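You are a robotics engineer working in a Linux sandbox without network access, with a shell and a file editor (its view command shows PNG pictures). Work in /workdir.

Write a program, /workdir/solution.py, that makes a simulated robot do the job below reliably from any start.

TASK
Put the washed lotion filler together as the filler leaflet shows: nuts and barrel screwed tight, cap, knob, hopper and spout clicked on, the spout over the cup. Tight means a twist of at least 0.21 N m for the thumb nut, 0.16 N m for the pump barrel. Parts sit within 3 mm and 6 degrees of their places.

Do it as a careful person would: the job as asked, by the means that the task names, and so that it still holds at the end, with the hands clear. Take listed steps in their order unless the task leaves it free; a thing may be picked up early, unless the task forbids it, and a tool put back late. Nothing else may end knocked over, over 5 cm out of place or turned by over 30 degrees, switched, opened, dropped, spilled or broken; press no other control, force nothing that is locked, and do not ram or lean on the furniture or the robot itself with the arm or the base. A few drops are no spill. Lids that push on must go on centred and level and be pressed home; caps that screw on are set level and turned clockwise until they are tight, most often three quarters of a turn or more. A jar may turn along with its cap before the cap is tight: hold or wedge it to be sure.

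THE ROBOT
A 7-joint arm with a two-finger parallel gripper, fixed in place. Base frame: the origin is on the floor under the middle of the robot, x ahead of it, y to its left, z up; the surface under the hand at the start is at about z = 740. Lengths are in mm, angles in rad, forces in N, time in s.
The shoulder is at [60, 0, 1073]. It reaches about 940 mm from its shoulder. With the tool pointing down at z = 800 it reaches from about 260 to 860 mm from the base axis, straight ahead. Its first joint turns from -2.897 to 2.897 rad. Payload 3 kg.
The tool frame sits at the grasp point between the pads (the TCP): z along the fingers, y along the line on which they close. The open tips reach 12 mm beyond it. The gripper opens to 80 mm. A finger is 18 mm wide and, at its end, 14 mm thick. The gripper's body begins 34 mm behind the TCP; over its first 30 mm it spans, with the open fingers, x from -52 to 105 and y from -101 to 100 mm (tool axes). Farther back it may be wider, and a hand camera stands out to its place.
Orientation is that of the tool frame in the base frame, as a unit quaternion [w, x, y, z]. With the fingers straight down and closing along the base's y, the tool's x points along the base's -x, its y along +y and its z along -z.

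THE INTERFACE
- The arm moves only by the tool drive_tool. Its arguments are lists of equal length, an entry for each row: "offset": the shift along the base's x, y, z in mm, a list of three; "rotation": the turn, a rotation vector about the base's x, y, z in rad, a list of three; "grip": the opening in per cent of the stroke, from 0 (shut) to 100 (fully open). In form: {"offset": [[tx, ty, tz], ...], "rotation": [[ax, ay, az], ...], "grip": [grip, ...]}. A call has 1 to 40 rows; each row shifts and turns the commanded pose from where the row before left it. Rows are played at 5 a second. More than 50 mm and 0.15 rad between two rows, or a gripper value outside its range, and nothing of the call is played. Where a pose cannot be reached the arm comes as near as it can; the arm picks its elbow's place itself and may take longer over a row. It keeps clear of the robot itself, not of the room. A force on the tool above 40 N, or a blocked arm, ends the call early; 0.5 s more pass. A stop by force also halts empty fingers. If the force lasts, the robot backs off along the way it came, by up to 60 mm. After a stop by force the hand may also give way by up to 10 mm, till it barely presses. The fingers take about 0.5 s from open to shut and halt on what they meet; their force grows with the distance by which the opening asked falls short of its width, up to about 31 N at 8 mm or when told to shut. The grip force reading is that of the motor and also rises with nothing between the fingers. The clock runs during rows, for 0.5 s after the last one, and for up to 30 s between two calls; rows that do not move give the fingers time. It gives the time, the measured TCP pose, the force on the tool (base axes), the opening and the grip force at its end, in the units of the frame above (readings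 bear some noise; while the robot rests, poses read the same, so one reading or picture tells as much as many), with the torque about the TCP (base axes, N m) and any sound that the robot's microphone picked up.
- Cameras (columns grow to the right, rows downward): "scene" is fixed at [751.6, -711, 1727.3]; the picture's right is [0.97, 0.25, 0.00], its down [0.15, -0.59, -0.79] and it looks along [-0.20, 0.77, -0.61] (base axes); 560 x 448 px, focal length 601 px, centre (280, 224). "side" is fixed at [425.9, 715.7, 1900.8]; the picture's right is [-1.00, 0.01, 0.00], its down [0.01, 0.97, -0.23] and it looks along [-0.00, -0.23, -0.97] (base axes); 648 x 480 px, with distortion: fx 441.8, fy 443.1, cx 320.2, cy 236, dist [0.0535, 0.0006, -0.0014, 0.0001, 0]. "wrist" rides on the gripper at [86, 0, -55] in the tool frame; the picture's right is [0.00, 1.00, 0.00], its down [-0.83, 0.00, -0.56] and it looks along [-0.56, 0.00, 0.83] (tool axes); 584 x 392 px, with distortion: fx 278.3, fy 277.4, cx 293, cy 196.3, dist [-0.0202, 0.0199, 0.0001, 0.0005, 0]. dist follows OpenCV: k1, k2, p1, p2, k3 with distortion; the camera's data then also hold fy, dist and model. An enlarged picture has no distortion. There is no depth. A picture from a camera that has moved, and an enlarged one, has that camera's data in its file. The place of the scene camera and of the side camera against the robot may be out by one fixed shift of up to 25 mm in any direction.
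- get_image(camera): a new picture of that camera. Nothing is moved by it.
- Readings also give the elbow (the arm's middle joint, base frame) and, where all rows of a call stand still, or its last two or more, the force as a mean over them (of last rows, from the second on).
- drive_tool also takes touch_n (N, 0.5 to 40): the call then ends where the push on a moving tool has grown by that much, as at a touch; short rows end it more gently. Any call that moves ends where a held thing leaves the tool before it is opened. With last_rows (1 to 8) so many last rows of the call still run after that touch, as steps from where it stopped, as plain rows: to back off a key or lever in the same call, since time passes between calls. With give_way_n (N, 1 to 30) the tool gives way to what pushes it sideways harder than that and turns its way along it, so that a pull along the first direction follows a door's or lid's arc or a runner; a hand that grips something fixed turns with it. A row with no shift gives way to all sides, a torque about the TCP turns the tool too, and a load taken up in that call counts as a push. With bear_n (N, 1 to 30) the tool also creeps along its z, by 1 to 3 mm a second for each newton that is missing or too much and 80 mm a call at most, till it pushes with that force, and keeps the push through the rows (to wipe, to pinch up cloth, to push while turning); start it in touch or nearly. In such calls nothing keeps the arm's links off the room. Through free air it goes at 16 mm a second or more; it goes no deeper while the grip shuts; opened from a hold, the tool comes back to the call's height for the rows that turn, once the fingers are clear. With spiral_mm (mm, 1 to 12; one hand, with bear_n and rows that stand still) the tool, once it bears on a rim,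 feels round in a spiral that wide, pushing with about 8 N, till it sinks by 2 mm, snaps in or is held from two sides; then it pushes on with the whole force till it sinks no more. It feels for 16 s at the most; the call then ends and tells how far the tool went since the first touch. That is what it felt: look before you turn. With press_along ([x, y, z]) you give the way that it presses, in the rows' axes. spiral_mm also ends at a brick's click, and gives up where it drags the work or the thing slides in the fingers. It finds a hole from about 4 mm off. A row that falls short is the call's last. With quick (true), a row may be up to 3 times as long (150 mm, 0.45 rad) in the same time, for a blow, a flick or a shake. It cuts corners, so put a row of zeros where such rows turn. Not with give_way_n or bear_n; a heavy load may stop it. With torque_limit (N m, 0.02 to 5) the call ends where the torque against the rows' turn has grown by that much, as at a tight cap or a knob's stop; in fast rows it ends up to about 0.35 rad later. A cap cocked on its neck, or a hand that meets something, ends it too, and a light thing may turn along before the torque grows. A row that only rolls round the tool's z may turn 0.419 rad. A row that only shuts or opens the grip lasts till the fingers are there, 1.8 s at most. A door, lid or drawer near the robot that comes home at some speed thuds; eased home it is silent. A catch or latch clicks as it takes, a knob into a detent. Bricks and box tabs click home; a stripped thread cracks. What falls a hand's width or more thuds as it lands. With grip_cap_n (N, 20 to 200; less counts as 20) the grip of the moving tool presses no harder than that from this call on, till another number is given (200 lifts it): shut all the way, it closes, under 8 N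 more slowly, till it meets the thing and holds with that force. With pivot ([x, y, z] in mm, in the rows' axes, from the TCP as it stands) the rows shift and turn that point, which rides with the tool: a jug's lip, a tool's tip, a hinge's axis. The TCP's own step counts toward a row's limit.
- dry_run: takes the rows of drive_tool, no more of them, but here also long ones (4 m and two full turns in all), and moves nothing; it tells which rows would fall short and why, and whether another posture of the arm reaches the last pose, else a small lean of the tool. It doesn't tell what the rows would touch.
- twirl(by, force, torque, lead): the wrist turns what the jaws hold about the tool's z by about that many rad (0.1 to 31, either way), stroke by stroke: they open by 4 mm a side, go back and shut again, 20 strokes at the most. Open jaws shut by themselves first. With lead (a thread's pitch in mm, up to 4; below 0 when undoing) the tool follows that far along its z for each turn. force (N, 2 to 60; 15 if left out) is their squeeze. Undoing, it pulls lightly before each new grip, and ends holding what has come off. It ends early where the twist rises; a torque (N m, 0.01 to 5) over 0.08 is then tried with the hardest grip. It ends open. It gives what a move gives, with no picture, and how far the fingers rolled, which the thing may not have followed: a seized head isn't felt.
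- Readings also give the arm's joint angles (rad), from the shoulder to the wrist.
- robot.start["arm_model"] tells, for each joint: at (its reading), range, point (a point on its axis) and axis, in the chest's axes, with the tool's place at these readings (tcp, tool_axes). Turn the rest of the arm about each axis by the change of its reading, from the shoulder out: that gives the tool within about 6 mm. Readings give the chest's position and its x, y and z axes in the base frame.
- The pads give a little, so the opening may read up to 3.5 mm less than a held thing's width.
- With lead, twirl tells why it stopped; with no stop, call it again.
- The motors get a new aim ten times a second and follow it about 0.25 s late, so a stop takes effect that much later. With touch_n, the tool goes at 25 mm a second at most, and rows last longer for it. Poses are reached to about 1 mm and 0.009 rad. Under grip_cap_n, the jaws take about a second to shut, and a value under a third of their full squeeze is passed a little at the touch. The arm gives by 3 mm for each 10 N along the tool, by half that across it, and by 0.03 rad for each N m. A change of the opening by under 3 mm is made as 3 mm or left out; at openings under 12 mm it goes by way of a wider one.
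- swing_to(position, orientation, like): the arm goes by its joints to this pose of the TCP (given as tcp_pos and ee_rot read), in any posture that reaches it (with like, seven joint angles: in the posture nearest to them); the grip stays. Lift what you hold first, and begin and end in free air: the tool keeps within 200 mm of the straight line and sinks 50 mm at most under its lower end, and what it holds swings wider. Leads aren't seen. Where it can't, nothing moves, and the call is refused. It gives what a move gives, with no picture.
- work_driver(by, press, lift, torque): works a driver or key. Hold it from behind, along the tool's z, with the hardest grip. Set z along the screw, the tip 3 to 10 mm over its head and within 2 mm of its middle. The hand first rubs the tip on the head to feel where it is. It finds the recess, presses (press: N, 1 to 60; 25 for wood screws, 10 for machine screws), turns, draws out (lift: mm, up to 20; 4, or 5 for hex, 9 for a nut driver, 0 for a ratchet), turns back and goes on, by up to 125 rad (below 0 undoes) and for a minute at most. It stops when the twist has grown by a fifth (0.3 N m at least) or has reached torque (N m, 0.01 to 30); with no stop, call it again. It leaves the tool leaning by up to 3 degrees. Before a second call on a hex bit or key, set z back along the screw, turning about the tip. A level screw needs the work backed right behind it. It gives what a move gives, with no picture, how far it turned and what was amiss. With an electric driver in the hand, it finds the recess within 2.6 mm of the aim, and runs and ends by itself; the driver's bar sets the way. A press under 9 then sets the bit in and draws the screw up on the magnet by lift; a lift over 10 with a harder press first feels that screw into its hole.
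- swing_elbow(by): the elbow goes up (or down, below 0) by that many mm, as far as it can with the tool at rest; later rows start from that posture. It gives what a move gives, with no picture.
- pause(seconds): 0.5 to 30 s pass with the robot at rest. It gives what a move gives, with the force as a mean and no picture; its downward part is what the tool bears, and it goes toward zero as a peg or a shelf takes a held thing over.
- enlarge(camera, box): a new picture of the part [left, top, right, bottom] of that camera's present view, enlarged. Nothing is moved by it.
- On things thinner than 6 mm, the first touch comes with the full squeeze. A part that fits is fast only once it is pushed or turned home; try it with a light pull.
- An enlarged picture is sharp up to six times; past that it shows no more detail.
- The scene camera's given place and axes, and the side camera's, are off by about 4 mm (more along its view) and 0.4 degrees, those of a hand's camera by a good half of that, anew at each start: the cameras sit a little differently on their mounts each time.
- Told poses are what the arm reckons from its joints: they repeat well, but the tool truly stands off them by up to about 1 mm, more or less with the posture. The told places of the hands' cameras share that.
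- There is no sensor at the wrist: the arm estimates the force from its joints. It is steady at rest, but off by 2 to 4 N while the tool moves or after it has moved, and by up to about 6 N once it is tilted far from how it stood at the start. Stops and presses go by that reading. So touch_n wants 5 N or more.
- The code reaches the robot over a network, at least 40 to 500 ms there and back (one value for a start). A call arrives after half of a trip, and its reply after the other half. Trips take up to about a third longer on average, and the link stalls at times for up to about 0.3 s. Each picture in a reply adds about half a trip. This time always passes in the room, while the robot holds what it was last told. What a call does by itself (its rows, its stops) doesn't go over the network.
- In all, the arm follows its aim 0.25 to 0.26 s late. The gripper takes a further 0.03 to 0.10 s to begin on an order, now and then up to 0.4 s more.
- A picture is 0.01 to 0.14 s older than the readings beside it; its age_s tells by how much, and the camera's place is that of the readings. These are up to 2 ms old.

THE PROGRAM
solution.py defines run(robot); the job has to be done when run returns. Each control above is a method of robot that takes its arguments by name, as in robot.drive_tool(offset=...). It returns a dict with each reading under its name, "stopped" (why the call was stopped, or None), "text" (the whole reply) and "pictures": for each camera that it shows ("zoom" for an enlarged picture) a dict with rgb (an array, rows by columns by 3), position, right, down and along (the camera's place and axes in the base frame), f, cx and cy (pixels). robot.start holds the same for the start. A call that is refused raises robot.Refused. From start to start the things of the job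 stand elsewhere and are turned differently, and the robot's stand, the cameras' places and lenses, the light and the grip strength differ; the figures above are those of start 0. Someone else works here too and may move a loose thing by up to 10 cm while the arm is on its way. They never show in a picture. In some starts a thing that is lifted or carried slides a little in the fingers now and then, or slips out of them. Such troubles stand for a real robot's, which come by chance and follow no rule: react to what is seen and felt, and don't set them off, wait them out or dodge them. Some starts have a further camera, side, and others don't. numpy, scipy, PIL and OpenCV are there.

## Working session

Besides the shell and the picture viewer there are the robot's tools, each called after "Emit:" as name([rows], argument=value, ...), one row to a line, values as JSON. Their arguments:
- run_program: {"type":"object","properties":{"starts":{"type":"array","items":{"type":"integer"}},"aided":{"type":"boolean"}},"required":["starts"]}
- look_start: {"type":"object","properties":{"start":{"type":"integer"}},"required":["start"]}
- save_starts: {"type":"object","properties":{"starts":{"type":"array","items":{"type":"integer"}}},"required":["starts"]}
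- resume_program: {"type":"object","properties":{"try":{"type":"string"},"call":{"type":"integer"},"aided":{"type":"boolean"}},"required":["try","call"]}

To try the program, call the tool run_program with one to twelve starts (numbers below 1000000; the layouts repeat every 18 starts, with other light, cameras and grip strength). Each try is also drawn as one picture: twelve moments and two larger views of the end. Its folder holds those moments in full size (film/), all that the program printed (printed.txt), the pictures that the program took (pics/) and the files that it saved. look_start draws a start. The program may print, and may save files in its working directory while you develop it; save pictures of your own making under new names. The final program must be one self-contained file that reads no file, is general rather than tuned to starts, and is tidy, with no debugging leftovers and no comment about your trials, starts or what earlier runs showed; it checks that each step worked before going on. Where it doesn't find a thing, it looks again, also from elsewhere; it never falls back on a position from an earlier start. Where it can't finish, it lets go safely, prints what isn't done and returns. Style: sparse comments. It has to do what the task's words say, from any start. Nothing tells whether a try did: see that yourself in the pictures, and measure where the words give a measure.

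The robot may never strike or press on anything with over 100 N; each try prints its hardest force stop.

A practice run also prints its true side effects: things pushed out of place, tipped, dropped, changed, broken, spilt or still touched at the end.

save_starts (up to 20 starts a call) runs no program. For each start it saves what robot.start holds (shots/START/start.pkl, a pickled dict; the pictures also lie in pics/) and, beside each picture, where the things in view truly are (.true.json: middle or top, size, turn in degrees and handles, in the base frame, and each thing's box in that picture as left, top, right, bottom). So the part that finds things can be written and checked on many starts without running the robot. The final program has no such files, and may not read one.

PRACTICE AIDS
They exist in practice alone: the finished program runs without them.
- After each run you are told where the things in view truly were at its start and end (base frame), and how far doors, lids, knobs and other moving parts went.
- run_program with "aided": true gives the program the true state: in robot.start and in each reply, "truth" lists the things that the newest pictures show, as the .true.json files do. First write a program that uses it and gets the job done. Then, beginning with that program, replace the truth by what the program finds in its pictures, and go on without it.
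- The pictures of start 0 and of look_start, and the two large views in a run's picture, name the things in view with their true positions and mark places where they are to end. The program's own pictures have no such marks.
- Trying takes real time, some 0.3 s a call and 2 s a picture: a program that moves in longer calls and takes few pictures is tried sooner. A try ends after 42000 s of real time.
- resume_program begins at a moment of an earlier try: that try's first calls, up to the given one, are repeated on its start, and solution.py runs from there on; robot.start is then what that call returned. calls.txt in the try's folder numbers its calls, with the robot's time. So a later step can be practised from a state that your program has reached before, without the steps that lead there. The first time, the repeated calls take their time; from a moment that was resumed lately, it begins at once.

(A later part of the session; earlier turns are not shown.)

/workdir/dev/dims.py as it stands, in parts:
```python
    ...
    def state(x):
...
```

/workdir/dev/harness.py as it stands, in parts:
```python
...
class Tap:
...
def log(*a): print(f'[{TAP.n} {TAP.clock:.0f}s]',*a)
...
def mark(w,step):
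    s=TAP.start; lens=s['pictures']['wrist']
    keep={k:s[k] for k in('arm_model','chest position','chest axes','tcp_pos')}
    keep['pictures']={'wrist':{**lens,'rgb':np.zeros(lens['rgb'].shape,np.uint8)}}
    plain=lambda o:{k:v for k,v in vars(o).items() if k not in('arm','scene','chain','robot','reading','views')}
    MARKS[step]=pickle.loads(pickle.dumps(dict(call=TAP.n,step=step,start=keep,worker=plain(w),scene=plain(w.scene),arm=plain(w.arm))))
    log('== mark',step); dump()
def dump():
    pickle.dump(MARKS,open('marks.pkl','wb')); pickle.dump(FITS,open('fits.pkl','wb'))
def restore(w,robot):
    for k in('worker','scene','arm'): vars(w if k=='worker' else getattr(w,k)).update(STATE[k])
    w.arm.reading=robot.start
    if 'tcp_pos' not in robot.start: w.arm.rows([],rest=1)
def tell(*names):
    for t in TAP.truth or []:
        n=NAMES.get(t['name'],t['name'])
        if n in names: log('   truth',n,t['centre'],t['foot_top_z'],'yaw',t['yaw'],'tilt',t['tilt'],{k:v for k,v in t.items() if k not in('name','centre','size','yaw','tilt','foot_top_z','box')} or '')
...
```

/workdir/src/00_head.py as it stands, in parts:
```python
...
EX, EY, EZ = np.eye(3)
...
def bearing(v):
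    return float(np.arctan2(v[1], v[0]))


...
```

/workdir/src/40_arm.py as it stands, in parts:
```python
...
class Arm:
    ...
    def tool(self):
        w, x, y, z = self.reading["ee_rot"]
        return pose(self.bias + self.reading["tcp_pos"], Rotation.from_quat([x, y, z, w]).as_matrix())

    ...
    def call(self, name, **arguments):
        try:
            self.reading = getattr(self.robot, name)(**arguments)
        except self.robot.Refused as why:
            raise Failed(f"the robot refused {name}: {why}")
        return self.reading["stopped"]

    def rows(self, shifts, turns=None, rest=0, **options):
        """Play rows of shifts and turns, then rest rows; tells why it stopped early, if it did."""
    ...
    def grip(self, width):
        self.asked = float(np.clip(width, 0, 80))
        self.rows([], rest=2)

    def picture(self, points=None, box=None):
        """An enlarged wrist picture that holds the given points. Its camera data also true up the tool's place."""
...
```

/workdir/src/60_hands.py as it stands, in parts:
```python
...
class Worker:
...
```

```bash
cd /workdir; cat src/50_scene.py src/60_hands.py; cat dev/harness.py dev/build.py dev/lib1.py dev/x3.py
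```

```text
# ---------------------------------------------------------------- room to move

def kind_of(name):
    return name.split()[0]


def shape_of(name):
    return SHAPES[kind_of(name)]


class Boxes:
    def __init__(self, rows):
        low, high = (np.array([row[k] for row in rows], float) for k in (0, 1))
        self.middle, self.half = (low + high) / 2, (high - low) / 2
        self.axes = rot([EY * (row[2] if len(row) > 2 else 0.0) for row in rows])
        signs = np.array(list(itertools.product((-1, 1), repeat=3)))
        self.corners = (self.middle[:, None] + (signs * self.half[:, None]) @ self.axes.swapaxes(1, 2)).reshape(-1, 3)

    def distance(self, points):
        if not len(points):
            return np.inf
        d = np.abs((points[None] - self.middle[:, None]) @ self.axes) - self.half[:, None]
        return float((np.linalg.norm(np.maximum(d, 0), axis=2) + np.minimum(d.max(axis=2), 0)).min())


HAND_BOXES, FINGER_BOXES = Boxes(HAND), Boxes(FINGER)
ROOMY = 25.0


class Scene:
    """Where the parts are, and how much room the robot has among them."""

    def __init__(self, chain):
        self.chain, self.places = chain, {}
        self.fence = np.zeros((0, 3))

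    def others(self, *skip):
        return [(shape_of(name), T) for name, T in self.places.items() if name not in skip]

    def cloud(self, names):
        return np.vstack([np.zeros((0, 3))] + [apply(self.places[n], shape_of(n).skin) for n in names if n in self.places])

    def fence_off(self):
        """Keep away from what stands behind the parts: low things first, tall ones farther back."""
        points = self.cloud(self.places)[:, :2]
        (_, _), size, angle = cv2.minAreaRect(points.astype(np.float32))
        along = heading(np.radians(angle) + (0 if size[0] > size[1] else np.pi / 2))
        out = np.cross(along, EZ)
        out *= np.sign(out[:2] @ points.mean(axis=0))
        edge = np.percentile(points @ out[:2], 99)
        section = [(70, 0), (70, 30), (70, 60), (70, 90), (100, 95), (130, 100), (160, 100)]
        section += [(160 + 0.35 * h, 100 + h) for h in range(25, 260, 25)]
        span = points @ along[:2]
        self.fence = np.array([along * s + out * (edge + d) + EZ * (TABLE + h)
                               for s in np.arange(span.min() - 200, span.max() + 200, 20) for d, h in section])

    def room(self, tools, opening, touch=(), load=None, joints=None):
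        """The least clearance at each tool pose. Fingers and load may touch the parts named in touch."""
        tools = np.reshape(tools, (-1, 4, 4))
        free = np.vstack([self.cloud(n for n in self.places if n not in touch), self.fence])
        points = np.vstack([free, self.cloud(touch)])
        gap = EY * opening / 2
        tips = np.vstack([FINGER_BOXES.corners + gap, (FINGER_BOXES.corners + gap) * [1, -1, 1]])
        links = [] if joints is None else self.chain.links(joints)
        result = np.zeros(len(tools))
        for k, tool in enumerate(tools):
            local = apply(inv(tool), points)
            near = np.all(np.abs(local - [27, 0, -90]) < np.array([85, 105, 75]) + ROOMY, axis=1)
            room = min(ROOMY, HAND_BOXES.distance(local[near]), apply(tool, HAND_BOXES.corners)[:, 2].min() - TRAY - 3)
            side = local[:len(free)]
            side = side[np.all(np.abs(side - [0, 0, -15]) < [20, opening / 2 + 37, 35], axis=1)]
            side[:, 1] = np.abs(side[:, 1])
            room = min(room, 3 * FINGER_BOXES.distance(side - gap), 12 * (apply(tool, tips)[:, 2].min() - TABLE))
            for a, b, radius in links:
                a, b = a[k], b[k]
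                low = min(a[2], b[2]) - radius - 8
                high = points[points[:, 2] > low - ROOMY]
                t = np.clip((high - a) @ (b - a) / max((b - a) @ (b - a), 1e-6), 0, 1)[:, None]
                room = min(room, low - TRAY, np.linalg.norm(high - a - t * (b - a), axis=1).min(initial=999) - radius - 8)
            if load is not None:
                shape, T = load[0], tool @ load[1]
                inner = apply(inv(T), free)
                inner = inner[np.all((inner > shape.skin.min(axis=0) - ROOMY) & (inner < shape.skin.max(axis=0) + ROOMY), axis=1)]
                room = min(room, shape.distance(inner).min() if len(inner) else ROOMY)
            result[k] = room
        return result

    def visible(self, points, eye, skip=(), extra=()):
        """The share of the points that an eye sees past the other parts."""
        hidden = np.zeros(len(points), bool)
        centre = points.mean(axis=0)
        for shape, T in self.others(*skip) + list(extra):
            if np.linalg.norm(T[:2, 3] - centre[:2]) < 260:
                hidden |= shape.hides(apply(inv(T), points), apply(inv(T), eye))
        return 1 - hidden.mean()

    def route(self, start, joints, goal, opening, touch=(), load=None):
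        """The lowest way up, across and down that has room, and the room it has."""
        chain = self.chain
        first, last = chain.angles(start, joints), chain.angles(goal, chain.solve(goal[None])[0][0])
        a, b = start[:3, 3], goal[:3, 3]
        steps = int(max(np.linalg.norm((b - a)[:2]) / 25, np.abs(last - first).max() / 0.14)) + 2
        t = np.linspace(0, 1, steps)[:, None]
        way = np.tile(np.eye(4), (steps, 1, 1))
        way[:, :3, :3] = Rotation.from_euler("ZYX", first + t * (last - first)).as_matrix() @ FLIP
        wanted = min(16.0, self.room([start, goal], opening, touch, load).min() - 1.5)
        hang = [] if load is None else apply(load[1], load[0].skin)
        best = (-np.inf, None)
        for height in [None, *np.arange(max(a[2], b[2]), 1130, 30.0)]:
            for pull in (0, 50, 110):
                way[:, :3, 3] = a + t * (b - a)
                if height is not None:
                    way[:, 2, 3] = height
                way[:, :3, 3] -= pull * np.sin(np.pi * t) ** 0.6 * unit(way[:, :3, 3] * [1, 1, 0])
                q, reach = chain.solve(way)
                reached = reach[1:-1].min(initial=1) > -0.06
                if reached:
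                    break
            room = self.room(way, opening, touch, load, q).min() - (0 if reached else 20)
            if len(hang):
                lowest = (way[:, 2, :3] @ hang.T).min(axis=1) + way[:, 2, 3]
                if lowest.min() < min(lowest[0], lowest[-1], TRAY + 22) - 1:
                    room = min(room, 0)
            if room > best[0] + 1:
                best = (room, list(way.copy()) + [goal])
            if room >= wanted:
                break
        return best[1], best[0]
# ---------------------------------------------------------------- handling

STRIPS = ("block", "gasket", "cover")
# Width between the pads, and height of the grasp point over the part's bottom.
HOLDS = {"block": (50, 22), "valve": (12, 29), "gasket": (50, 9), "cover": (50, 11), "nut": (29.4, 14),
         "barrel": (38, 86), "piston": (10, 128), "cap": (45, 14), "collar": (24, 14), "knob": (32, 21),
         "cup": (52, 19), "spout": (24, 17), "hopper": (58, 102), "lid": (18, 28)}
SPINS = np.arange(24) * np.pi / 12


def backed(tool, distance):
    return shifted(tool, -distance * tool[:3, 2])


class Worker:
    def __init__(self, robot):
        self.arm = Arm(robot)
        self.scene = Scene(self.arm.chain)
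        self.held, self.grip = None, None

    @property
    def load(self):
        return (shape_of(self.held), self.grip) if self.held else None

    def travel(self, goal, touch=()):
        arm = self.arm
        path, room = self.scene.route(arm.tool, arm.joints, goal, arm.opening, touch, self.load)
        stopped = arm.follow(path)
        log('travel', goal[:3, 3], 'top', round(path[len(path) // 2][2, 3]), 'room', round(room, 1), 'miss', np.linalg.norm(arm.miss(goal), axis=1) * [1, 100], 'q', arm.joints, arm.chain.solve(goal[None])[0][0])  #dev
        if stopped:
            raise Failed(f"the arm stopped on its way: {stopped}")

    def rate(self, tools, opening, touch, rises=(), backs=(), load=None, watch=None):
        """Merit of each tool pose, with the poses above and behind it that lead there; below 0 it won't do."""
        chain, scene = self.arm.chain, self.scene
        ways = np.array([[t] + [shifted(t, EZ * d) for d in rises] + [backed(t, d) for d in backs] for t in tools])
        joints, reach = chain.solve(ways.reshape(-1, 4, 4))
        joints, reach = joints.reshape(len(ways), -1, 7), reach.reshape(len(ways), -1).min(axis=1)
        merit = np.full(len(ways), -10.0)
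        for k in np.flatnonzero(reach > 0):
            room = scene.room(ways[k], opening, touch, load, joints[k]).min()
            merit[k] = room - 3
            if room > 3:
                share = 1.0 if watch is None else scene.visible(watch, (ways[k, -1] @ self.arm.mount)[:3, 3], touch)
                ease = 1 - 0.03 * abs(joints[k, 0, 6] - self.arm.joints[6])
                merit[k] = min(room / 16, 1) * min(0.3 + reach[k] * 2, 1) * (0.3 + 0.7 * share) * ease
        return merit

    def refit(self, name, views, slack, reach=(3.0, 1.5, 0.8, 0.5)):
        others = self.scene.others(name) + ([(self.load[0], views[0].tool @ self.grip)] if self.held else [])
        fit = fit_shape(shape_of(name), self.scene.places[name], views, slack, others, reach)
        log('  fit', name, show(fit.T), 'moved', fit.T[:3, 3] - self.scene.places[name][:3, 3], f'score {fit.score:.2f} seen {fit.seen:.2f}'); record('fit', name, fit.T, views)  #dev
        self.scene.places[name] = fit.T
        return fit

    def picture(self, *names, margin=8):
        points = [self.scene.cloud(names)]
        if self.held in names:
            points.append(apply(self.arm.tool @ self.grip, self.load[0].skin))
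        points = np.vstack(points)
        return self.arm.picture(np.vstack([points + margin * d for d in np.vstack([np.eye(3), -np.eye(3)])]))

    def weigh_up(self, view):
        """Measure how the held part sits in the fingers."""
        shape, tool = shape_of(self.held), view.tool
        slack = (3, 1.0, 0.5, 0.01, 0.04, 0.01)
        fit = fit_shape(shape, tool @ self.grip, [view], slack, (), axes=tool[:3, :3], centre=tool[:3, 3])
        grip = inv(tool) @ fit.T
        change = grip @ inv(self.grip)
        log('  in hand', self.held, change[:3, 3], rotvec(change[:3, :3]) * 100, f'score {fit.score:.2f} seen {fit.seen:.2f}'); record('hand', self.held, fit.T, [view])  #dev
        self.grip = grip
        return fit

    def lower(self, distance, touch=7.0, way=-EZ, step=5.0):
        """Go straight on until something is touched; tells how far it got."""
        start = self.arm.tool[:3, 3]
        n = int(np.ceil(distance / step))
        self.arm.rows([way * distance / n] * n, touch_n=touch)
        return (self.arm.tool[:3, 3] - start) @ way

import pickle,base64,zlib,sys,time,json
np.set_printoptions(precision=2,suppress=True,linewidth=200)
STATE=pickle.loads(zlib.decompress(base64.b64decode(STATE))) if STATE else None
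NAMES={'filler base':'base','valve block':'block','check valve':'valve','port cover':'cover','thumb nut':'nut','pump barrel':'barrel','barrel cap':'cap','dose collar':'collar','plunger knob':'knob','drip cup':'cup','hopper lid':'lid'}
class Tap:
    def __init__(self,robot):
        self.r=robot; self.n=STATE['call'] if STATE else 0; self.Refused=robot.Refused; self.start=dict(robot.start); self.clock=0; self.truth=robot.start.get('truth')
        if STATE:
            for k,v in STATE['start'].items(): self.start[k]=v
    def __getattr__(self,name):
        def f(**k):
            self.n+=1
            out=getattr(self.r,name)(**k)
            self.clock=out.get('clock',self.clock)
            if out.get('truth'): self.truth=out['truth']
            if out.get('stopped') or name not in('drive_tool','enlarge','get_image','dry_run') or 'sound' in out or 'bear_n' in k:
                log('   >',name,{a:b for a,b in k.items() if a not in('offset','rotation','grip')},'|',' '.join(l for l in out['text'].split('\n') if l.split(':')[0] not in SKIP)[:420])
            return out
        return f
SKIP=('clock','tcp_pos','ee_rot','joint angles','elbow','chest position','chest axes','grasp_force','truth',"joints allow a turn about the tool's z of")
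LAG=False; TAP=None; MARKS={}; FITS=[]
def log(*a): print(f'[{TAP.n} {TAP.clock:.0f}s]',*a)
def show(T):
    return f'{T[:3,3]} z{T[:3,2]*100} yaw{np.degrees(bearing(T[:3,0])):.1f}'
def record(tag,name,T,views):
    FITS.append((tag,name,T.copy(),[(v.call,v.tool,v.mount.copy(),v.opening) for v in views]))
def mark(w,step):
    s=TAP.start; lens=s['pictures']['wrist']
    keep={k:s[k] for k in('arm_model','chest position','chest axes','tcp_pos')}
    keep['pictures']={'wrist':{**lens,'rgb':np.zeros(lens['rgb'].shape,np.uint8)}}
    plain=lambda o:{k:v for k,v in vars(o).items() if k not in('arm','scene','chain','robot','reading','views')}
    MARKS[step]=pickle.loads(pickle.dumps(dict(call=TAP.n,step=step,start=keep,worker=plain(w),scene=plain(w.scene),arm=plain(w.arm))))
    log('== mark',step); dump()
def dump():
    pickle.dump(MARKS,open('marks.pkl','wb')); pickle.dump(FITS,open('fits.pkl','wb'))
def restore(w,robot):
    for k in('worker','scene','arm'): vars(w if k=='worker' else getattr(w,k)).update(STATE[k])
    w.arm.reading=robot.start
    if 'tcp_pos' not in robot.start: w.arm.rows([],rest=1)
def tell(*names):
    for t in TAP.truth or []:
        n=NAMES.get(t['name'],t['name'])
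        if n in names: log('   truth',n,t['centre'],t['foot_top_z'],'yaw',t['yaw'],'tilt',t['tilt'],{k:v for k,v in t.items() if k not in('name','centre','size','yaw','tilt','foot_top_z','box')} or '')
def seed(w):
    count={}
    for t in TAP.start['truth']:
        n=NAMES.get(t['name'],t['name']); count[n]=count.get(n,0)+1
        T=pose(t['centre'],rot(EZ*np.radians(t['yaw']))); T[2,3]=t['foot_top_z'][0]
        if t['tilt']>45: continue
        if n=='spout': T[:3,3]+=33.5*T[:3,1]
        w.scene.places[n+(f' {count[n]}' if n in('valve','nut') else '')]=T
    w.scene.places['hopper']=w.scene.places['piston']@pose([-94,100,0])
def keep_view(view,picture):
    view.call=TAP.n
    pickle.dump(dict(f=picture['f'],cx=picture['cx'],cy=picture['cy'],png=cv2.imencode('.png',view.rgb)[1],tool=view.tool,mount=view.mount.copy(),opening=view.opening),open(f'v{TAP.n:04d}.pkl','wb'))
def reseed(w,name):
    c=[t for t in TAP.truth if NAMES.get(t['name'],t['name'])==kind_of(name)]
    t=min(c,key=lambda t:np.linalg.norm(np.array(t['centre'])-w.scene.places[name][:3,3]))
    T=pose(t['centre'],rot(EZ*np.radians(t['yaw']))); T[2,3]=t['foot_top_z'][0]; w.scene.places[name]=T; log('RESEED',name,T[:3,3])
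"""python3 dev/build.py [final | devfile [run_folder step]]"""
import sys,glob,pickle,base64,zlib,os
os.chdir('/workdir')
src=[open(f).read() for f in sorted(glob.glob('src/*.py'))]
text='\n\n'.join(s.rstrip('\n')+'\n' for s in src)
if sys.argv[1]!='final':
    state=None
    if len(sys.argv)>3:
        marks=pickle.load(open(f'runs/{sys.argv[2]}/marks.pkl','rb'))
        state=marks[sys.argv[3]]
        print('resume try',sys.argv[2],'call',state['call'])
    text+='\n\nSTATE=%r\n'%(base64.b64encode(zlib.compress(pickle.dumps(state))) if state else None)
    text+=open('dev/harness.py').read()+'\n'+open(f'dev/{sys.argv[1]}.py').read()
open('solution.py','w').write(text)
compile(text,'solution.py','exec'); print(len(text.splitlines()),'lines')
def pick(w,name,leans=(0,),extra=12,height=None):
    arm,sc=w.arm,w.scene; kind=kind_of(name); width,h=HOLDS[kind]; h=height or h
    spins=(0,np.pi) if kind in STRIPS else SPINS
    H=[pose(EZ*h,fingers_down(s,l)) for l in leans for s in spins]
    op=min(80,width+extra)
    m=w.rate([sc.places[name]@x for x in H],op,(name,),backs=(35,75),watch=sc.cloud([name])[::7]); x=H[int(np.argmax(m))]; log('merit',m.max())
    arm.asked=op
    w.travel(backed(sc.places[name]@x,75),(name,))
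    v=[w.picture(name)]; sl=(5,5,0.3,0,0,0.05 if kind in STRIPS else 0)
    if w.refit(name,v,sl,(5,3,1.5,.8,.5)).score<0.5:
        arm.picture(box=[0,0,584,392]); reseed(w,name); return pick(w,name,leans,extra,height)
    arm.follow([backed(sc.places[name]@x,32)]); v.append(w.picture(name)); w.refit(name,v,sl)
    arm.trim(backed(sc.places[name]@x,28),arm.tool[:3,2],sc.places[name][:3,0] if kind in STRIPS else EZ)
    d=w.lower(28,10,arm.tool[:3,2]); log('lowered',d,arm.force)
    f0=arm.force
    arm.grip(0); arm.rows([],rest=3); log('opening',arm.opening,arm.reading['grasp_force'],arm.force,arm.reading['ft_torque'])
    T=sc.places.pop(name); w.held=name; G=inv(arm.tool)@T
    c=apply(inv(x),EZ*h); now=apply(G,EZ*h); w.grip=shifted(inv(x),[now[0],0,now[2]]); log('grasp off',now)
    arm.rows([EZ*2,EZ*5,EZ*8,EZ*10,EZ*10],rest=4); log('lifted',arm.opening,arm.force,arm.reading['ft_torque'])
    w.weigh_up(w.picture(name)); tell(kind)
def put(w,seat,rise,target,spins=SPINS,touch=7,over=2,look=25,side=(0,0,0)):
    arm,sc=w.arm,w.scene; name=w.held
    S=[pose(R=rot(EZ*s)) for s in spins]
    tools=[seat()@s@inv(w.grip) for s in S]
    m=w.rate(tools,HOLDS[kind_of(name)][0]+8,(),rises=(rise/2,rise+look),watch=apply(seat(),[[0,0,rise]])); s=S[int(np.argmax(m))]; log('merit',m.max())
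    goal=lambda up:shifted(seat()@s@inv(w.grip),EZ*up)
    w.travel(goal(rise+look)@pose(side))
    v=w.picture(target); w.refit(target,[v],(2,2,0.2,0,0,0.01 if target in STRIPS+('base',) else 0)); w.weigh_up(w.picture(name))
    arm.follow([goal(rise+look),goal(rise+12)],speed=100); arm.trim(goal(rise+4),idle=seat()[:3,0] if kind_of(name) in STRIPS else EZ)
    d=w.lower(rise+4+over,touch); arm.rows([],rest=3)
    log('lowered',d,'of',rise+4,'off',(arm.tool@w.grip)[:3,3]-seat()[:3,3],arm.force,arm.reading['ft_torque'])
    if d<rise+1 and over>0:
        arm.rows([],rest=3,bear_n=10,spiral_mm=3); arm.aim=arm.tool; log('spiral off',(arm.tool@w.grip)[:3,3]-seat()[:3,3])
        d=w.lower(max(1,(arm.tool@w.grip)[2,3]-seat()[2,3]+over),12); arm.rows([],rest=3); log('lowered more',d,'off',(arm.tool@w.grip)[:3,3]-seat()[:3,3],arm.force,arm.reading['ft_torque'])
    return seat()@s
def drop(w,T=None,up=60,extra=10):
    arm,sc=w.arm,w.scene; name=w.held
    sc.places[name]=arm.tool@w.grip if T is None else T; w.held=None
    arm.grip(HOLDS[kind_of(name)][0]+extra); arm.follow([shifted(arm.tool,EZ*up)],speed=120)
    w.refit(name,[w.picture(name)],(1,1,3,0.01,0.01,0.01)); tell(kind_of(name))
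def pick(w,name,leans=(0,),extra=12,height=None):
    arm,sc=w.arm,w.scene; kind=kind_of(name); width,h=HOLDS[kind]; h=height or h
    spins=(0,np.pi) if kind in STRIPS else SPINS
    H=[pose(EZ*h,fingers_down(s,l)) for l in leans for s in spins]
    op=min(80,width+extra)
    m=w.rate([sc.places[name]@x for x in H],op,(name,),backs=(35,75),watch=sc.cloud([name])[::7]); x=H[int(np.argmax(m))]; log('merit',m.max())
    arm.asked=op
    w.travel(backed(sc.places[name]@x,75),(name,))
    v=[w.picture(name)]; sl=(5,5,0.3,0,0,0.05 if kind in STRIPS else 0)
    if w.refit(name,v,sl,(5,3,1.5,.8,.5)).score<0.5:
        arm.picture(box=[0,0,584,392]); reseed(w,name); return pick(w,name,leans,extra,height)
    arm.follow([backed(sc.places[name]@x,32)]); v.append(w.picture(name)); w.refit(name,v,sl)
    arm.trim(backed(sc.places[name]@x,28),arm.tool[:3,2],sc.places[name][:3,0] if kind in STRIPS else EZ)
    d=w.lower(28,10,arm.tool[:3,2]); log('lowered',d,arm.force)
    f0=arm.force
    arm.grip(0); arm.rows([],rest=3); log('opening',arm.opening,arm.reading['grasp_force'],arm.force,arm.reading['ft_torque'])
    T=sc.places.pop(name); w.held=name; G=inv(arm.tool)@T
    c=apply(inv(x),EZ*h); now=apply(G,EZ*h); w.grip=shifted(inv(x),[now[0],0,now[2]]); log('grasp off',now)
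    arm.rows([EZ*2,EZ*5,EZ*8,EZ*10,EZ*10],rest=4); log('lifted',arm.opening,arm.force,arm.reading['ft_torque'])
    w.weigh_up(w.picture(name)); tell(kind)
def put(w,seat,rise,target,spins=SPINS,touch=7,over=2,look=25,side=(0,0,0)):
    arm,sc=w.arm,w.scene; name=w.held
    S=[pose(R=rot(EZ*s)) for s in spins]
    tools=[seat()@s@inv(w.grip) for s in S]
    m=w.rate(tools,HOLDS[kind_of(name)][0]+8,(),rises=(rise/2,rise+look),watch=apply(seat(),[[0,0,rise]])); s=S[int(np.argmax(m))]; log('merit',m.max())
    goal=lambda up:shifted(seat()@s@inv(w.grip),EZ*up)
    w.travel(goal(rise+look)@pose(side))
    v=w.picture(target); w.refit(target,[v],(2,2,0.2,0,0,0.01 if target in STRIPS+('base',) else 0)); w.weigh_up(w.picture(name))
    arm.follow([goal(rise+look),goal(rise+12)],speed=100); arm.trim(goal(rise+4),idle=seat()[:3,0] if kind_of(name) in STRIPS else EZ)
    d=w.lower(rise+4+over,touch); arm.rows([],rest=3)
    log('lowered',d,'of',rise+4,'off',(arm.tool@w.grip)[:3,3]-seat()[:3,3],arm.force,arm.reading['ft_torque'])
    if d<rise+1 and over>0:
        arm.rows([],rest=3,bear_n=10,spiral_mm=3); arm.aim=arm.tool; log('spiral off',(arm.tool@w.grip)[:3,3]-seat()[:3,3])
        d=w.lower(max(1,(arm.tool@w.grip)[2,3]-seat()[2,3]+over),12); arm.rows([],rest=3); log('lowered more',d,'off',(arm.tool@w.grip)[:3,3]-seat()[:3,3],arm.force,arm.reading['ft_torque'])
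    return seat()@s
def drop(w,T=None,up=60,extra=10):
    arm,sc=w.arm,w.scene; name=w.held
    sc.places[name]=arm.tool@w.grip if T is None else T; w.held=None
    arm.grip(HOLDS[kind_of(name)][0]+extra); arm.follow([shifted(arm.tool,EZ*up)],speed=120)
    w.refit(name,[w.picture(name)],(1,1,3,0.01,0.01,0.01)); tell(kind_of(name))
def run(robot):
    global TAP
    TAP=Tap(robot); w=Worker(TAP); restore(w,robot); P=w.scene.places; arm=w.arm
    z=lambda:(arm.tool@w.grip)[2,3]-P['cover'][2,3]-10.4
    d=w.lower(12,6,step=2); log('nut at',z())
    mark(w,'nutdown')
    for by in (1.5,6.3,12,12):
        j=arm.joints
        arm.call('twirl',by=by,force=15,torque=0.3,lead=1.25); arm.aim=arm.tool
        print(arm.reading['text']); log('z',z(),'joints',arm.joints-j,{k:v for k,v in arm.reading.items() if k not in SKIP+('text',)})
        arm.asked=arm.opening
        v=arm.picture(box=[150,200,440,392]); tell('nut')
    dump()
```

View /workdir/start0/pics/000_scene.png

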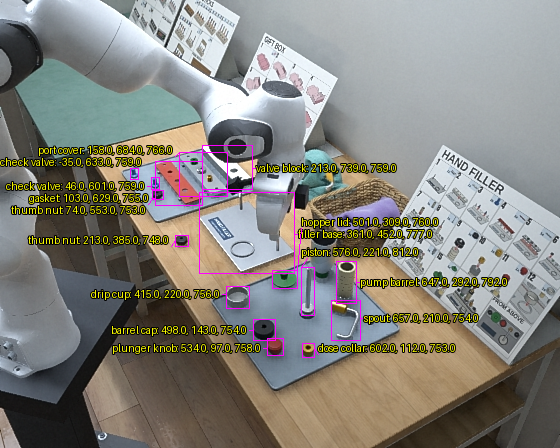

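```bash
cd /workdir; cat dev/x1.py | sed -n 40,80p; cat dev/dv.py dev/p.sh dev/layouts.py dev/sheet.py mont.py; ls runs/011_start0 runs/011_start0/pics | head -50; cat runs/011_start0/printed.txt | cut -c1-400 | tail -40
```

```text
    w.refit(name,[w.picture(name)],(1,1,3,0.01,0.01,0.01)); tell(kind_of(name))
def run(robot):
    global TAP
    global LAG; LAG=True
    TAP=Tap(robot); w=Worker(TAP); P=w.scene.places
    if STATE: restore(w,robot); P=w.scene.places
    else:
        seed(w); w.scene.fence_off()
        m=pickle.loads(MOUNT); w.arm.mount[:]=m
    def on(name,x,y,z): return lambda:P[name]@pose([x,y,z])
    def block():
        B=P['base']
        w.travel(pose(B[:3,3]-heading(bearing(B[:3,3]))*20+EZ*150,fingers_down(bearing(B[:3,3])))); v=[w.picture('base')]
        w.refit('base',v,(5,5,0,0,0,.05))
        pick(w,'block',(0,-.2),8); drop(w,put(w,on('base',0,ROW_Y,PLATE),65,'base',(0,np.pi),side=(0,45,0)))
    def valve(k):
        pick(w,f'valve {k}'); drop(w,put(w,on('block',PORT_X*(2*k-3),0,12),16,'block'),40)
    def gasket():
        pick(w,'gasket',(0,-.2),8); drop(w,put(w,on('block',0,0,28),37,'block',(0,np.pi),side=(0,45,0)))
    def cover():
        pick(w,'cover',(0,-.2),8); drop(w,put(w,on('gasket',0,0,4.1),33,'gasket',(0,),side=(0,45,0)))
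    def nut():
        pick(w,'nut 1'); put(w,on('cover',STUD_X,0,10.4),22,'cover',over=-10)
    steps=dict(block=block,valve1=lambda:valve(1),valve2=lambda:valve(2),gasket=gasket,cover=cover,nut=nut)
    names=list(steps)
    try:
        for n in names[names.index(STATE['step']) if STATE else 0:]:
            mark(w,n); steps[n]()
        mark(w,'end')
    finally: dump()
MOUNT=b'\x80\x04\x95\xa5\x00\x00\x00\x00\x00\x00\x00]\x94(]\x94(G?@\x17M\x16\'O\x96G\xbf\xeao\x95\x04\x98J\x01G\xbf\xe2\x08!\xf3\r\x95\x93G@U\x9a\x12U\xa1\x96\xb3e]\x94(G?\xef\xff\xff\x9fo\x10\x81G?+\xbc\xb9\x16\xa3\xaa\x01G?Bc\xc1\x9aj\'\xc9G\xc0\x03E\xf4<Z9Ce]\x94(G\xbf6\x91\xbf\x94\'\xeb\x13G\xbf\xe2\x08"P\x97\xd0\xffG?\xeao\x94\xec\x9c\x0b\x02G\xc0Lf !+\x02fe]\x94(G\x00\x00\x00\x00\x00\x00\x00\x00G\x00\x00\x00\x00\x00\x00\x00\x00G\x00\x00\x00\x00\x00\x00\x00\x00G?\xf0\x00\x00\x00\x00\x00\x00ee.'
import sys,glob,pickle,json,os
sys.path.insert(0,'/workdir')
from mont import mont
for f in sorted(glob.glob('/workdir/src/*.py')): exec(compile(open(f).read(),f,'exec'))
np.set_printoptions(precision=2,suppress=True,linewidth=200)
def campose(p): return pose(p['position'],Rotation.from_matrix(np.array([p['right'],p['down'],p['along']]).T).as_matrix())
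def load(run):
    d=pickle.load(open(f'/workdir/runs/{run}/data.pkl','rb')); s=d['start']
    told=inv(pose(s['tcp_pos'],Rotation.from_matrix(np.array(s['arm_model']['tool_axes']).T).as_matrix()))@campose(s['pictures']['wrist'])
    mount=told.copy(); V=[]
    for l in d['log']:
        v=View(l['pic'],campose(l['pic'])@inv(told),mount,l['opening']); v.tag=l['tag']; v.q=l['q']; V.append(v)
    return d,V,mount
def tpose(t):
    T=pose(t['centre'],rot(EZ*np.radians(t['yaw']))); T[2,3]=t['foot_top_z'][0]; return T
def draw(view,items,k=1.0,others=(),crop=True,fingers=True):
    im=cv2.resize(view.rgb,None,fx=k,fy=k,interpolation=cv2.INTER_CUBIC); P=[]
    for shape,T in items:
        t=Trace(view,shape,T,others,fingers)
        for p in (t.pixels+0.5)*k-0.5: cv2.circle(im,(int(p[0]*16),int(p[1]*16)),14,(255,0,255),-1,cv2.LINE_AA,4); P.append(p)
    if crop and P:
        P=np.array(P); lo=np.maximum(P.min(0)-25,0).astype(int); hi=(P.max(0)+25).astype(int); im=im[lo[1]:hi[1],lo[0]:hi[0]]
    return np.ascontiguousarray(im)
def getview(run,call,tool=None,mount=None,opening=None):
    p=pickle.load(open(f'/workdir/runs/{run}/v{call:04d}.pkl','rb')); p['rgb']=cv2.imdecode(p['png'],1)
    v=View(p,p['tool'],p['mount'] if mount is None else mount,p['opening']); v.call=call; return v
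def log(*a): pass
def record(*a): pass
def show(T): return f'{T[:3,3]} z{T[:3,2]*100} yaw{np.degrees(bearing(T[:3,0])):.1f}'
def fits(run): return pickle.load(open(f'/workdir/runs/{run}/fits.pkl','rb'))
def sheet(run,calls,out='/tmp/f.png',cols=3,k=1.0):
    F=fits(run); ims=[];lab=[]
    for c in calls:
        its=[f for f in F if any(v[0]==c for v in f[3])]
        if not its: print('no fit at',c); continue
        v=getview(run,*[v for v in its[-1][3] if v[0]==c][0]); last={f[1]:f[2] for f in its}
        ims.append(draw(v,[(shape_of(n),T) for n,T in last.items()],k,crop=False)); lab.append(f'{c} '+' '.join(last))
    mont(ims,out,cols,1.0,lab)
#!/bin/bash
# print a run's log compactly: p.sh run [from-pattern]
sed 's/the force on the tool changed by as much.*/TOUCH/; s/ft_force/F/; s/ft_torque/M/' /workdir/runs/$1/printed.txt | cut -c1-${W:-260} | sed -n "/${2:-.}/,\$p"
import json,glob
import numpy as np
def layouts():
    L={}
    for s in range(18):
        th={}
        for f in glob.glob(f'/workdir/shots/{s}/pics/*.true.json'):
            for t in json.load(open(f))['things']:
                th[(t['name'],tuple(t['centre']))]=t
        L[s]=list(th.values())
    return L
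if __name__=='__main__':
    L=layouts()
    short={'filler base':'base','valve block':'blk','port cover':'cov','gasket':'gas','piston':'pis','pump barrel':'bar','spout':'spo'}
    for s in L:
        print(s,len(L[s]),' '.join(f"{short[t['name']]}({t['centre'][0]:.0f},{t['centre'][1]:.0f} y{t['yaw']:.0f}"+(f" t{t['tilt']}" if t['tilt'] else '')+')' for n in short for t in L[s] if t['name']==n))
exec(open('/workdir/dev/dv.py').read())
sheet(sys.argv[1],[int(a) for a in sys.argv[2:]])
import sys
from PIL import Image, ImageDraw
def mont(files,out,cols=3,scale=1.0,labels=None):
    ims=[Image.open(f).convert('RGB') if isinstance(f,str) else Image.fromarray(f) for f in files]
    ims=[i.resize((int(i.width*scale),int(i.height*scale)),Image.LANCZOS) for i in ims]
    w=max(i.width for i in ims);h=max(i.height for i in ims)
    rows=(len(ims)+cols-1)//cols
    M=Image.new('RGB',(w*cols,h*rows))
    d=ImageDraw.Draw(M)
    for k,i in enumerate(ims):
        M.paste(i,((k%cols)*w,(k//cols)*h))
        d.text(((k%cols)*w+3,(k//cols)*h+3),labels[k] if labels else (files[k][-30:] if isinstance(files[k],str) else str(k)),fill=(255,255,0))
    M.save(out)
if __name__=='__main__':
    mont(sys.argv[4:],sys.argv[1],int(sys.argv[2]),float(sys.argv[3]))
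runs/011_start0:
calls.txt
film
film.png
fits.pkl
marks.pkl
pics
printed.txt
solution.py
v0140.pkl
v0142.pkl
v0144.pkl
v0146.pkl

runs/011_start0/pics:
171_zoom.json
171_zoom.png
174_zoom.json
174_zoom.png
177_zoom.json
177_zoom.png
180_zoom.json
180_zoom.png
strokes: 4
[141 235s] z 5.659892442478144 joints [ 0.21  0.   -0.2  -0.    0.17 -0.   -0.09] {'stopped': None, 'ft_force': [-1.2, -1.3, -0.1], 'mean force': [-1.22, -1.17, -0.27], 'ft_torque': [0.1, -0.17, -0.12], 'opening': 44.6, 'fingers rolled': 6.301, 'strokes': 4, 'pictures': {}}
[142 235s]    truth nut [459.0, 408.0, 807.0] [799.0, 816.0] yaw -178.0 tilt 0 
[142 235s]    truth nut [213.0, 385.0, 748.0] [740.0, 757.0] yaw -146.0 tilt 0 
[143 286s]    > twirl {'by': 12, 'force': 15, 'torque': 0.3, 'lead': 1.25} | ft_force: [-0.4, -0.4, -0.7] mean force: [-0.24, -0.58, -0.6] ft_torque: [-0.02, -0.01, -0.16] opening: 44.8 fingers rolled: 12.008 strokes: 6
clock: 285.5
tcp_pos: [459.0, 407.7, 810.8]
ee_rot: [0.01, -0.415, 0.91, -0.009]
ft_force: [-0.4, -0.4, -0.7]
mean force: [-0.24, -0.58, -0.6]
ft_torque: [-0.02, -0.01, -0.16]
opening: 44.8
grasp_force: 0.2
joint angles: [0.824, 0.49, -0.023, 2.145, -0.028, 0.492, -0.031]
elbow: [211.9, 161.0, 1312.8]
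chest position: [-0.0, -0.0, 1072.9]
chest axes: [[1.0, 0.0, 0.0], [0.0, 1.0, 0.0], [0.0, 0.0, 1.0]]
fingers rolled: 12.008
strokes: 6
[143 286s] z 3.7777766953679244 joints [-0.05  0.    0.05  0.01 -0.08 -0.03 -0.49] {'stopped': None, 'ft_force': [-0.4, -0.4, -0.7], 'mean force': [-0.24, -0.58, -0.6], 'ft_torque': [-0.02, -0.01, -0.16], 'opening': 44.8, 'fingers rolled': 12.008, 'strokes': 6, 'pictures': {}}
[144 286s]    truth nut [459.0, 408.0, 805.0] [797.0, 814.0] yaw -146.0 tilt 0 
[144 286s]    truth nut [213.0, 385.0, 748.0] [740.0, 757.0] yaw -146.0 tilt 0 
[145 336s]    > twirl {'by': 12, 'force': 15, 'torque': 0.3, 'lead': 1.25} | ft_force: [-0.6, -2.1, -0.4] mean force: [-0.66, -2.09, -0.39] ft_torque: [0.18, -0.11, -0.24] opening: 44.8 fingers rolled: 12.008 strokes: 6
clock: 336.3
tcp_pos: [458.9, 408.3, 808.5]
ee_rot: [0.004, -0.649, 0.761, -0.013]
ft_force: [-0.6, -2.1, -0.4]
mean force: [-0.66, -2.09, -0.39]
ft_torque: [0.18, -0.11, -0.24]
opening: 44.8
grasp_force: 0.0
joint angles: [0.682, 0.503, 0.11, 2.135, -0.166, 0.506, -0.489]
elbow: [227.9, 148.1, 1311.0]
chest position: [-0.0, -0.0, 1072.9]
chest axes: [[1.0, 0.0, 0.0], [0.0, 1.0, 0.0], [0.0, 0.0, 1.0]]
fingers rolled: 12.008
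strokes: 6
[145 336s] z 1.2167562899842093 joints [-0.14  0.01  0.13 -0.01 -0.14  0.01 -0.46] {'stopped': None, 'ft_force': [-0.6, -2.1, -0.4], 'mean force': [-0.66, -2.09, -0.39], 'ft_torque': [0.18, -0.11, -0.24], 'opening': 44.8, 'fingers rolled': 12.008, 'strokes': 6, 'pictures': {}}
[146 336s]    truth nut [459.0, 408.0, 803.0] [794.0, 811.0] yaw -114.0 tilt 0 
[146 336s]    truth nut [213.0, 385.0, 748.0] [740.0, 757.0] yaw -146.0 tilt 0 
```

```bash
cd /workdir; python3 - <<'E'
s=open('dev/build.py').read()
s=s.replace("        print('resume try'","        if len(sys.argv)>4: state['call']=int(sys.argv[4])\n        print('resume try'")
open('dev/build.py','w').write(s)
E
cat dev/lib1.py > dev/x4.py; cat >> dev/x4.py <<'E'
def run(robot):
    global TAP
    TAP=Tap(robot); w=Worker(TAP); restore(w,robot); P=w.scene.places; arm=w.arm
    arm.rows([],rest=1); arm.aim=arm.tool; arm.asked=arm.opening
    z=lambda:(arm.tool@w.grip)[2,3]-P['cover'][2,3]-10.4
    for by in (12,6):
        j=arm.joints
        s=arm.call('twirl',by=by,force=15,torque=0.3,lead=1.25); arm.aim=arm.tool
        print(arm.reading['text']); log('z',z())
        arm.asked=arm.opening
        v=arm.picture(box=[150,200,440,392]); tell('nut')
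    mark(w,'tight')
    dump()
E
python3 dev/build.py x4 011_start0 nutdown 146; tail -12 runs/011_start0/calls.txt | cut -c1-200
```

```text
resume try 011_start0 call 146
998 lines
135 196.4 s drive_tool
136 197.8 s drive_tool
137 199.1 s drive_tool
138 200.4 s drive_tool
139 207.1 s twirl
140 207.2 s enlarge
141 235.4 s twirl
142 235.6 s enlarge
143 285.5 s twirl
144 285.7 s enlarge
145 336.3 s twirl
146 336.5 s enlarge
```

Emit:
resume_program(try="011_start0", call=146, aided=true)

```text
start 0: the program ran to its end; ended at 398 s after 5 calls; force stops 0; side effects: none; picture: runs/012_start0/film.png
truly, at the start (base frame, mm): filler base middle [361.0, 452.0, 777.0], turned -46.0 degrees; valve block middle [213.0, 739.0, 759.0], turned -45.0 degrees; check valve middle [-35.0, 633.0, 759.0], turned 179.0 degrees; check valve middle [46.0, 601.0, 759.0], turned 134.0 degrees; gasket middle [103.0, 629.0, 755.0], turned -45.0 degrees; port cover middle [158.0, 684.0, 766.0], turned -45.0 degrees; piston middle [576.0, 221.0, 812.0], turned -45.0 degrees; dose collar middle [602.0, 112.0, 753.0], turned -135.0 degrees; drip cup middle [415.0, 220.0, 756.0], turned -117.0 degrees; hopper lid middle [501.0, 309.0, 760.0], turned -5.0 degrees; thumb nut middle [74.0, 553.0, 753.0], turned -45.0 degrees; thumb nut middle [213.0, 385.0, 748.0], turned -146.0 degrees; pump barrel middle [647.0, 292.0, 792.0], turned -45.0 degrees; barrel cap middle [498.0, 143.0, 754.0], turned -45.0 degrees; plunger knob middle [534.0, 97.0, 758.0], turned 118.0 degrees; spout middle [657.0, 210.0, 754.0], turned 82.0 degrees
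truly, at the end (base frame, mm): filler base middle [361.0, 451.0, 777.0], turned -46.0 degrees; valve block middle [390.0, 479.0, 765.0], turned -46.0 degrees; gasket middle [390.0, 479.0, 781.0], turned -46.0 degrees; port cover middle [389.0, 480.0, 796.0], turned -46.0 degrees; piston middle [576.0, 221.0, 812.0], turned -45.0 degrees; dose collar middle [602.0, 112.0, 753.0], turned -135.0 degrees; drip cup middle [415.0, 220.0, 756.0], turned -117.0 degrees; hopper lid middle [501.0, 309.0, 760.0], turned -5.0 degrees; thumb nut middle [459.0, 407.0, 801.0], turned -110.0 degrees; thumb nut middle [213.0, 385.0, 748.0], turned -146.0 degrees; pump barrel middle [647.0, 292.0, 792.0], turned -45.0 degrees; barrel cap middle [498.0, 143.0, 754.0], turned -45.0 degrees; plunger knob middle [534.0, 97.0, 758.0], turned 118.0 degrees; spout middle [657.0, 210.0, 754.0], turned 82.0 degrees; hopper middle [582.0, 357.0, 800.0], turned -45.0 degrees; filler pump tray middle [569.0, 214.0, 750.0], turned -45.0 degrees
[148 372s]    > twirl {'by': 12, 'force': 15, 'torque': 0.3, 'lead': 1.25} | ft_force: [0.0, -1.1, -0.5] mean force: [0.12, -1.09, -0.45] ft_torque: [0.1, -0.09, -0.12] opening: 44.8 fingers rolled: 6.178 strokes: 5 stopped: the twist at the wrist rose to the torque asked for
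clock: 371.9
tcp_pos: [458.8, 407.3, 807.5]
ee_rot: [0.002, -0.651, 0.759, -0.011]
ft_force: [0.0, -1.1, -0.5]
mean force: [0.12, -1.09, -0.45]
ft_torque: [0.1, -0.09, -0.12]
opening: 44.8
grasp_force: 0.1
joint angles: [0.625, 0.508, 0.164, 2.133, -0.208, 0.511, -0.468]
elbow: [233.9, 141.9, 1310.0]
chest position: [-0.0, -0.0, 1072.9]
chest axes: [[1.0, 0.0, 0.0], [0.0, 1.0, 0.0], [0.0, 0.0, 1.0]]
fingers rolled: 6.178
strokes: 5
stopped: the twist at the wrist rose to the torque asked for
[148 372s] z 0.1558653107057122
[149 372s]    truth nut [459.0, 408.0, 801.0] [793.0, 810.0] yaw -111.0 tilt 0 
[149 372s]    truth nut [213.0, 385.0, 748.0] [740.0, 757.0] yaw -146.0 tilt 0 
[150 398s]    > twirl {'by': 6, 'force': 15, 'torque': 0.3, 'lead': 1.25} | ft_force: [-0.7, -0.4, 0.3] mean force: [-0.76, -0.21, 0.37] ft_torque: [0.0, -0.17, -0.15] opening: 44.8 fingers rolled: 3.578 strokes: 4 stopped: the twist at the wrist rose to the torque asked for
clock: 398.1
tcp_pos: [459.2, 407.0, 806.5]
ee_rot: [0.007, 0.835, -0.55, 0.011]
ft_force: [-0.7, -0.4, 0.3]
mean force: [-0.76, -0.21, 0.37]
ft_torque: [0.0, -0.17, -0.15]
opening: 44.8
grasp_force: 0.0
joint angles: [0.501, 0.527, 0.281, 2.119, -0.321, 0.545, -0.951]
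elbow: [248.0, 129.0, 1305.9]
chest position: [-0.0, -0.0, 1072.9]
chest axes: [[1.0, 0.0, 0.0], [0.0, 1.0, 0.0], [0.0, 0.0, 1.0]]
fingers rolled: 3.578
strokes: 4
stopped: the twist at the wrist rose to the torque asked for
[150 398s] z -0.8615805065657245
[151 398s]    truth nut [459.0, 407.0, 801.0] [793.0, 810.0] yaw -110.0 tilt 0 
[151 398s]    truth nut [213.0, 385.0, 748.0] [740.0, 757.0] yaw -146.0 tilt 0 
[151 398s] == mark tight
```

```bash
cd /workdir; cat dev/lib1.py > dev/x4.py; cat >> dev/x4.py <<'E'
def run(robot):
    global TAP
    TAP=Tap(robot); w=Worker(TAP); restore(w,robot); P=w.scene.places; arm=w.arm
    arm.rows([],rest=1); arm.aim=arm.tool; arm.asked=arm.opening
    def nut():
        arm.robot.enlarge(camera='wrist',box=[150,200,440,392])
        return [(t['yaw'],t['centre']) for t in TAP.truth if t['name'] in('thumb nut','filler base') and t['centre'][2]>770]
    def st(tag): log(tag,'yaw %.1f'%np.degrees(bearing(arm.tool[:3,1])),'M',arm.reading['ft_torque'],'F',arm.force,'op',arm.opening,arm.reading.get('sound'))
    arm.rows([EZ*1],[EZ*0.12]); arm.rows([EZ*0]*4,[EZ*0.12]*4,rest=3); st('free +')
    arm.rows([EZ*0]*2,[EZ*-0.05]*2,rest=3); st('free -')
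    arm.grip(0); arm.rows([],rest=3); st('grip'); print(nut())
    for k in range(24):
        arm.call('drive_tool',offset=[[0,0,0]]*4,rotation=[[0,0,-0.02 if k<12 else -0.05]]+[[0,0,0]]*3,grip=[0]*4); st(k)
        if k%3==2: print(nut())
    dump()
E
python3 dev/build.py x4 011_start0 nutdown 148
```

```text
resume try 011_start0 call 148
1000 lines
```

Emit:
resume_program(try="012_start0", call=148, aided=true)

```text
start 0: the program ran to its end; ended at 417 s after 39 calls; force stops 0; side effects: fill nut0 is still touched; picture: runs/013_start0/film.png
truly, at the start (base frame, mm): filler base middle [361.0, 452.0, 777.0], turned -46.0 degrees; valve block middle [213.0, 739.0, 759.0], turned -45.0 degrees; check valve middle [-35.0, 633.0, 759.0], turned 179.0 degrees; check valve middle [46.0, 601.0, 759.0], turned 134.0 degrees; gasket middle [103.0, 629.0, 755.0], turned -45.0 degrees; port cover middle [158.0, 684.0, 766.0], turned -45.0 degrees; piston middle [576.0, 221.0, 812.0], turned -45.0 degrees; dose collar middle [602.0, 112.0, 753.0], turned -135.0 degrees; drip cup middle [415.0, 220.0, 756.0], turned -117.0 degrees; hopper lid middle [501.0, 309.0, 760.0], turned -5.0 degrees; thumb nut middle [74.0, 553.0, 753.0], turned -45.0 degrees; thumb nut middle [213.0, 385.0, 748.0], turned -146.0 degrees; pump barrel middle [647.0, 292.0, 792.0], turned -45.0 degrees; barrel cap middle [498.0, 143.0, 754.0], turned -45.0 degrees; plunger knob middle [534.0, 97.0, 758.0], turned 118.0 degrees; spout middle [657.0, 210.0, 754.0], turned 82.0 degrees
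truly, at the end (base frame, mm): filler base middle [361.0, 452.0, 777.0], turned -46.0 degrees; valve block middle [390.0, 479.0, 765.0], turned -46.0 degrees; gasket middle [390.0, 479.0, 781.0], turned -46.0 degrees; port cover middle [389.0, 480.0, 796.0], turned -46.0 degrees; piston middle [576.0, 221.0, 812.0], turned -45.0 degrees; dose collar middle [602.0, 112.0, 753.0], turned -135.0 degrees; drip cup middle [415.0, 220.0, 756.0], turned -117.0 degrees; hopper lid middle [501.0, 309.0, 760.0], turned -5.0 degrees; thumb nut middle [459.0, 408.0, 801.0], turned -121.0 degrees; thumb nut middle [213.0, 385.0, 748.0], turned -146.0 degrees; pump barrel middle [647.0, 292.0, 792.0], turned -45.0 degrees; barrel cap middle [498.0, 143.0, 754.0], turned -45.0 degrees; plunger knob middle [534.0, 97.0, 758.0], turned 118.0 degrees; spout middle [657.0, 210.0, 754.0], turned 82.0 degrees; hopper middle [582.0, 357.0, 800.0], turned -45.0 degrees; filler pump tray middle [569.0, 214.0, 750.0], turned -45.0 degrees
), (-106.0, [459.0, 408.0, 801.0])]
[156 381s] 0 yaw 178.4 M [-0.15, -0.32, 0.1] F [ 0.06 -0.74 -0.15] op 28.7 None
[157 383s] 1 yaw 177.0 M [0.05, 0.29, 0.16] F [-0.31 -0.91  0.13] op 28.7 None
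[158 384s] 2 yaw 176.1 M [0.15, 0.43, 0.12] F [ 0.14 -1.28  0.42] op 28.7 None
[(-46.0, [361.0, 452.0, 777.0]), (-109.0, [459.0, 408.0, 801.0])]
[160 386s] 3 yaw 174.7 M [0.19, -0.22, 0.02] F [-0.36 -0.98  0.53] op 28.7 None
[161 388s] 4 yaw 173.8 M [0.19, 0.08, 0.13] F [-0.17 -0.09  0.18] op 28.7 None
[162 389s] 5 yaw 172.6 M [-0.07, -0.27, -0.07] F [-0.77  0.04  0.06] op 28.7 None
[(-46.0, [361.0, 452.0, 777.0]), (-112.0, [459.0, 408.0, 801.0])]
[164 391s] 6 yaw 171.4 M [0.15, 0.36, 0.16] F [-0.38 -0.19  0.09] op 28.7 None
[165 392s] 7 yaw 170.5 M [-0.1, -0.32, 0.02] F [-0.88 -0.14  0.4 ] op 28.7 None
[166 394s] 8 yaw 169.5 M [-0.26, -0.12, 0.04] F [-0.29  0.31 -0.18] op 28.7 None
[(-46.0, [361.0, 452.0, 777.0]), (-114.0, [459.0, 408.0, 801.0])]
[168 395s] 9 yaw 168.2 M [0.22, 0.32, 0.28] F [-0.63 -1.05  0.47] op 28.7 None
[169 397s] 10 yaw 167.1 M [-0.15, -0.1, 0.06] F [ 0.77 -0.12 -0.1 ] op 28.7 None
[170 398s] 11 yaw 165.9 M [-0.07, 0.16, 0.1] F [ 0.59 -0.21  0.03] op 28.7 None
[(-46.0, [361.0, 452.0, 777.0]), (-117.0, [459.0, 408.0, 801.0])]
[172 400s] 12 yaw 163.0 M [0.31, 0.39, 0.19] F [ 0.82 -0.93 -0.25] op 28.7 None
[173 402s] 13 yaw 160.2 M [-0.06, 0.24, -0.04] F [ 0.99 -1.13  0.63] op 28.9 None
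[174 403s] 14 yaw 157.2 M [0.16, 0.41, 0.35] F [ 1.93 -0.75 -0.37] op 29.3 None
[(-46.0, [361.0, 452.0, 777.0]), (-120.0, [459.0, 408.0, 801.0])]
[176 405s] 15 yaw 154.3 M [0.17, 0.27, 0.07] F [-0.51 -1.13 -0.13] op 29.3 None
[177 406s] 16 yaw 151.3 M [-0.01, -0.23, -0.06] F [-0.82 -0.24 -0.72] op 29.3 None
[178 408s] 17 yaw 148.3 M [0.13, -0.3, -0.15] F [-0.02 -1.8  -1.17] op 29.3 None
[(-46.0, [361.0, 452.0, 777.0]), (-120.0, [459.0, 408.0, 801.0])]
[180 410s] 18 yaw 145.7 M [-0.04, -0.17, -0.08] F [-0.36 -0.88 -0.1 ] op 29.3 None
[181 411s] 19 yaw 142.4 M [0.42, 0.16, -0.12] F [-0.37 -1.25 -0.29] op 29.1 None
[182 412s] 20 yaw 139.7 M [-0.05, -0.37, -0.26] F [-0.92 -0.72  0.06] op 28.9 None
[(-46.0, [361.0, 452.0, 777.0]), (-120.0, [459.0, 408.0, 801.0])]
[184 414s] 21 yaw 136.8 M [0.18, 0.26, -0.03] F [-0.94 -1.49 -0.03] op 28.7 None
[185 416s] 22 yaw 134.3 M [-0.01, 0.09, 0.02] F [-1.02 -2.08 -0.75] op 28.7 None
[186 417s] 23 yaw 131.8 M [-0.09, -0.02, 0.03] F [-3.   -2.24 -0.58] op 28.7 None
[(-46.0, [361.0, 452.0, 777.0]), (-121.0, [459.0, 408.0, 801.0])]
```

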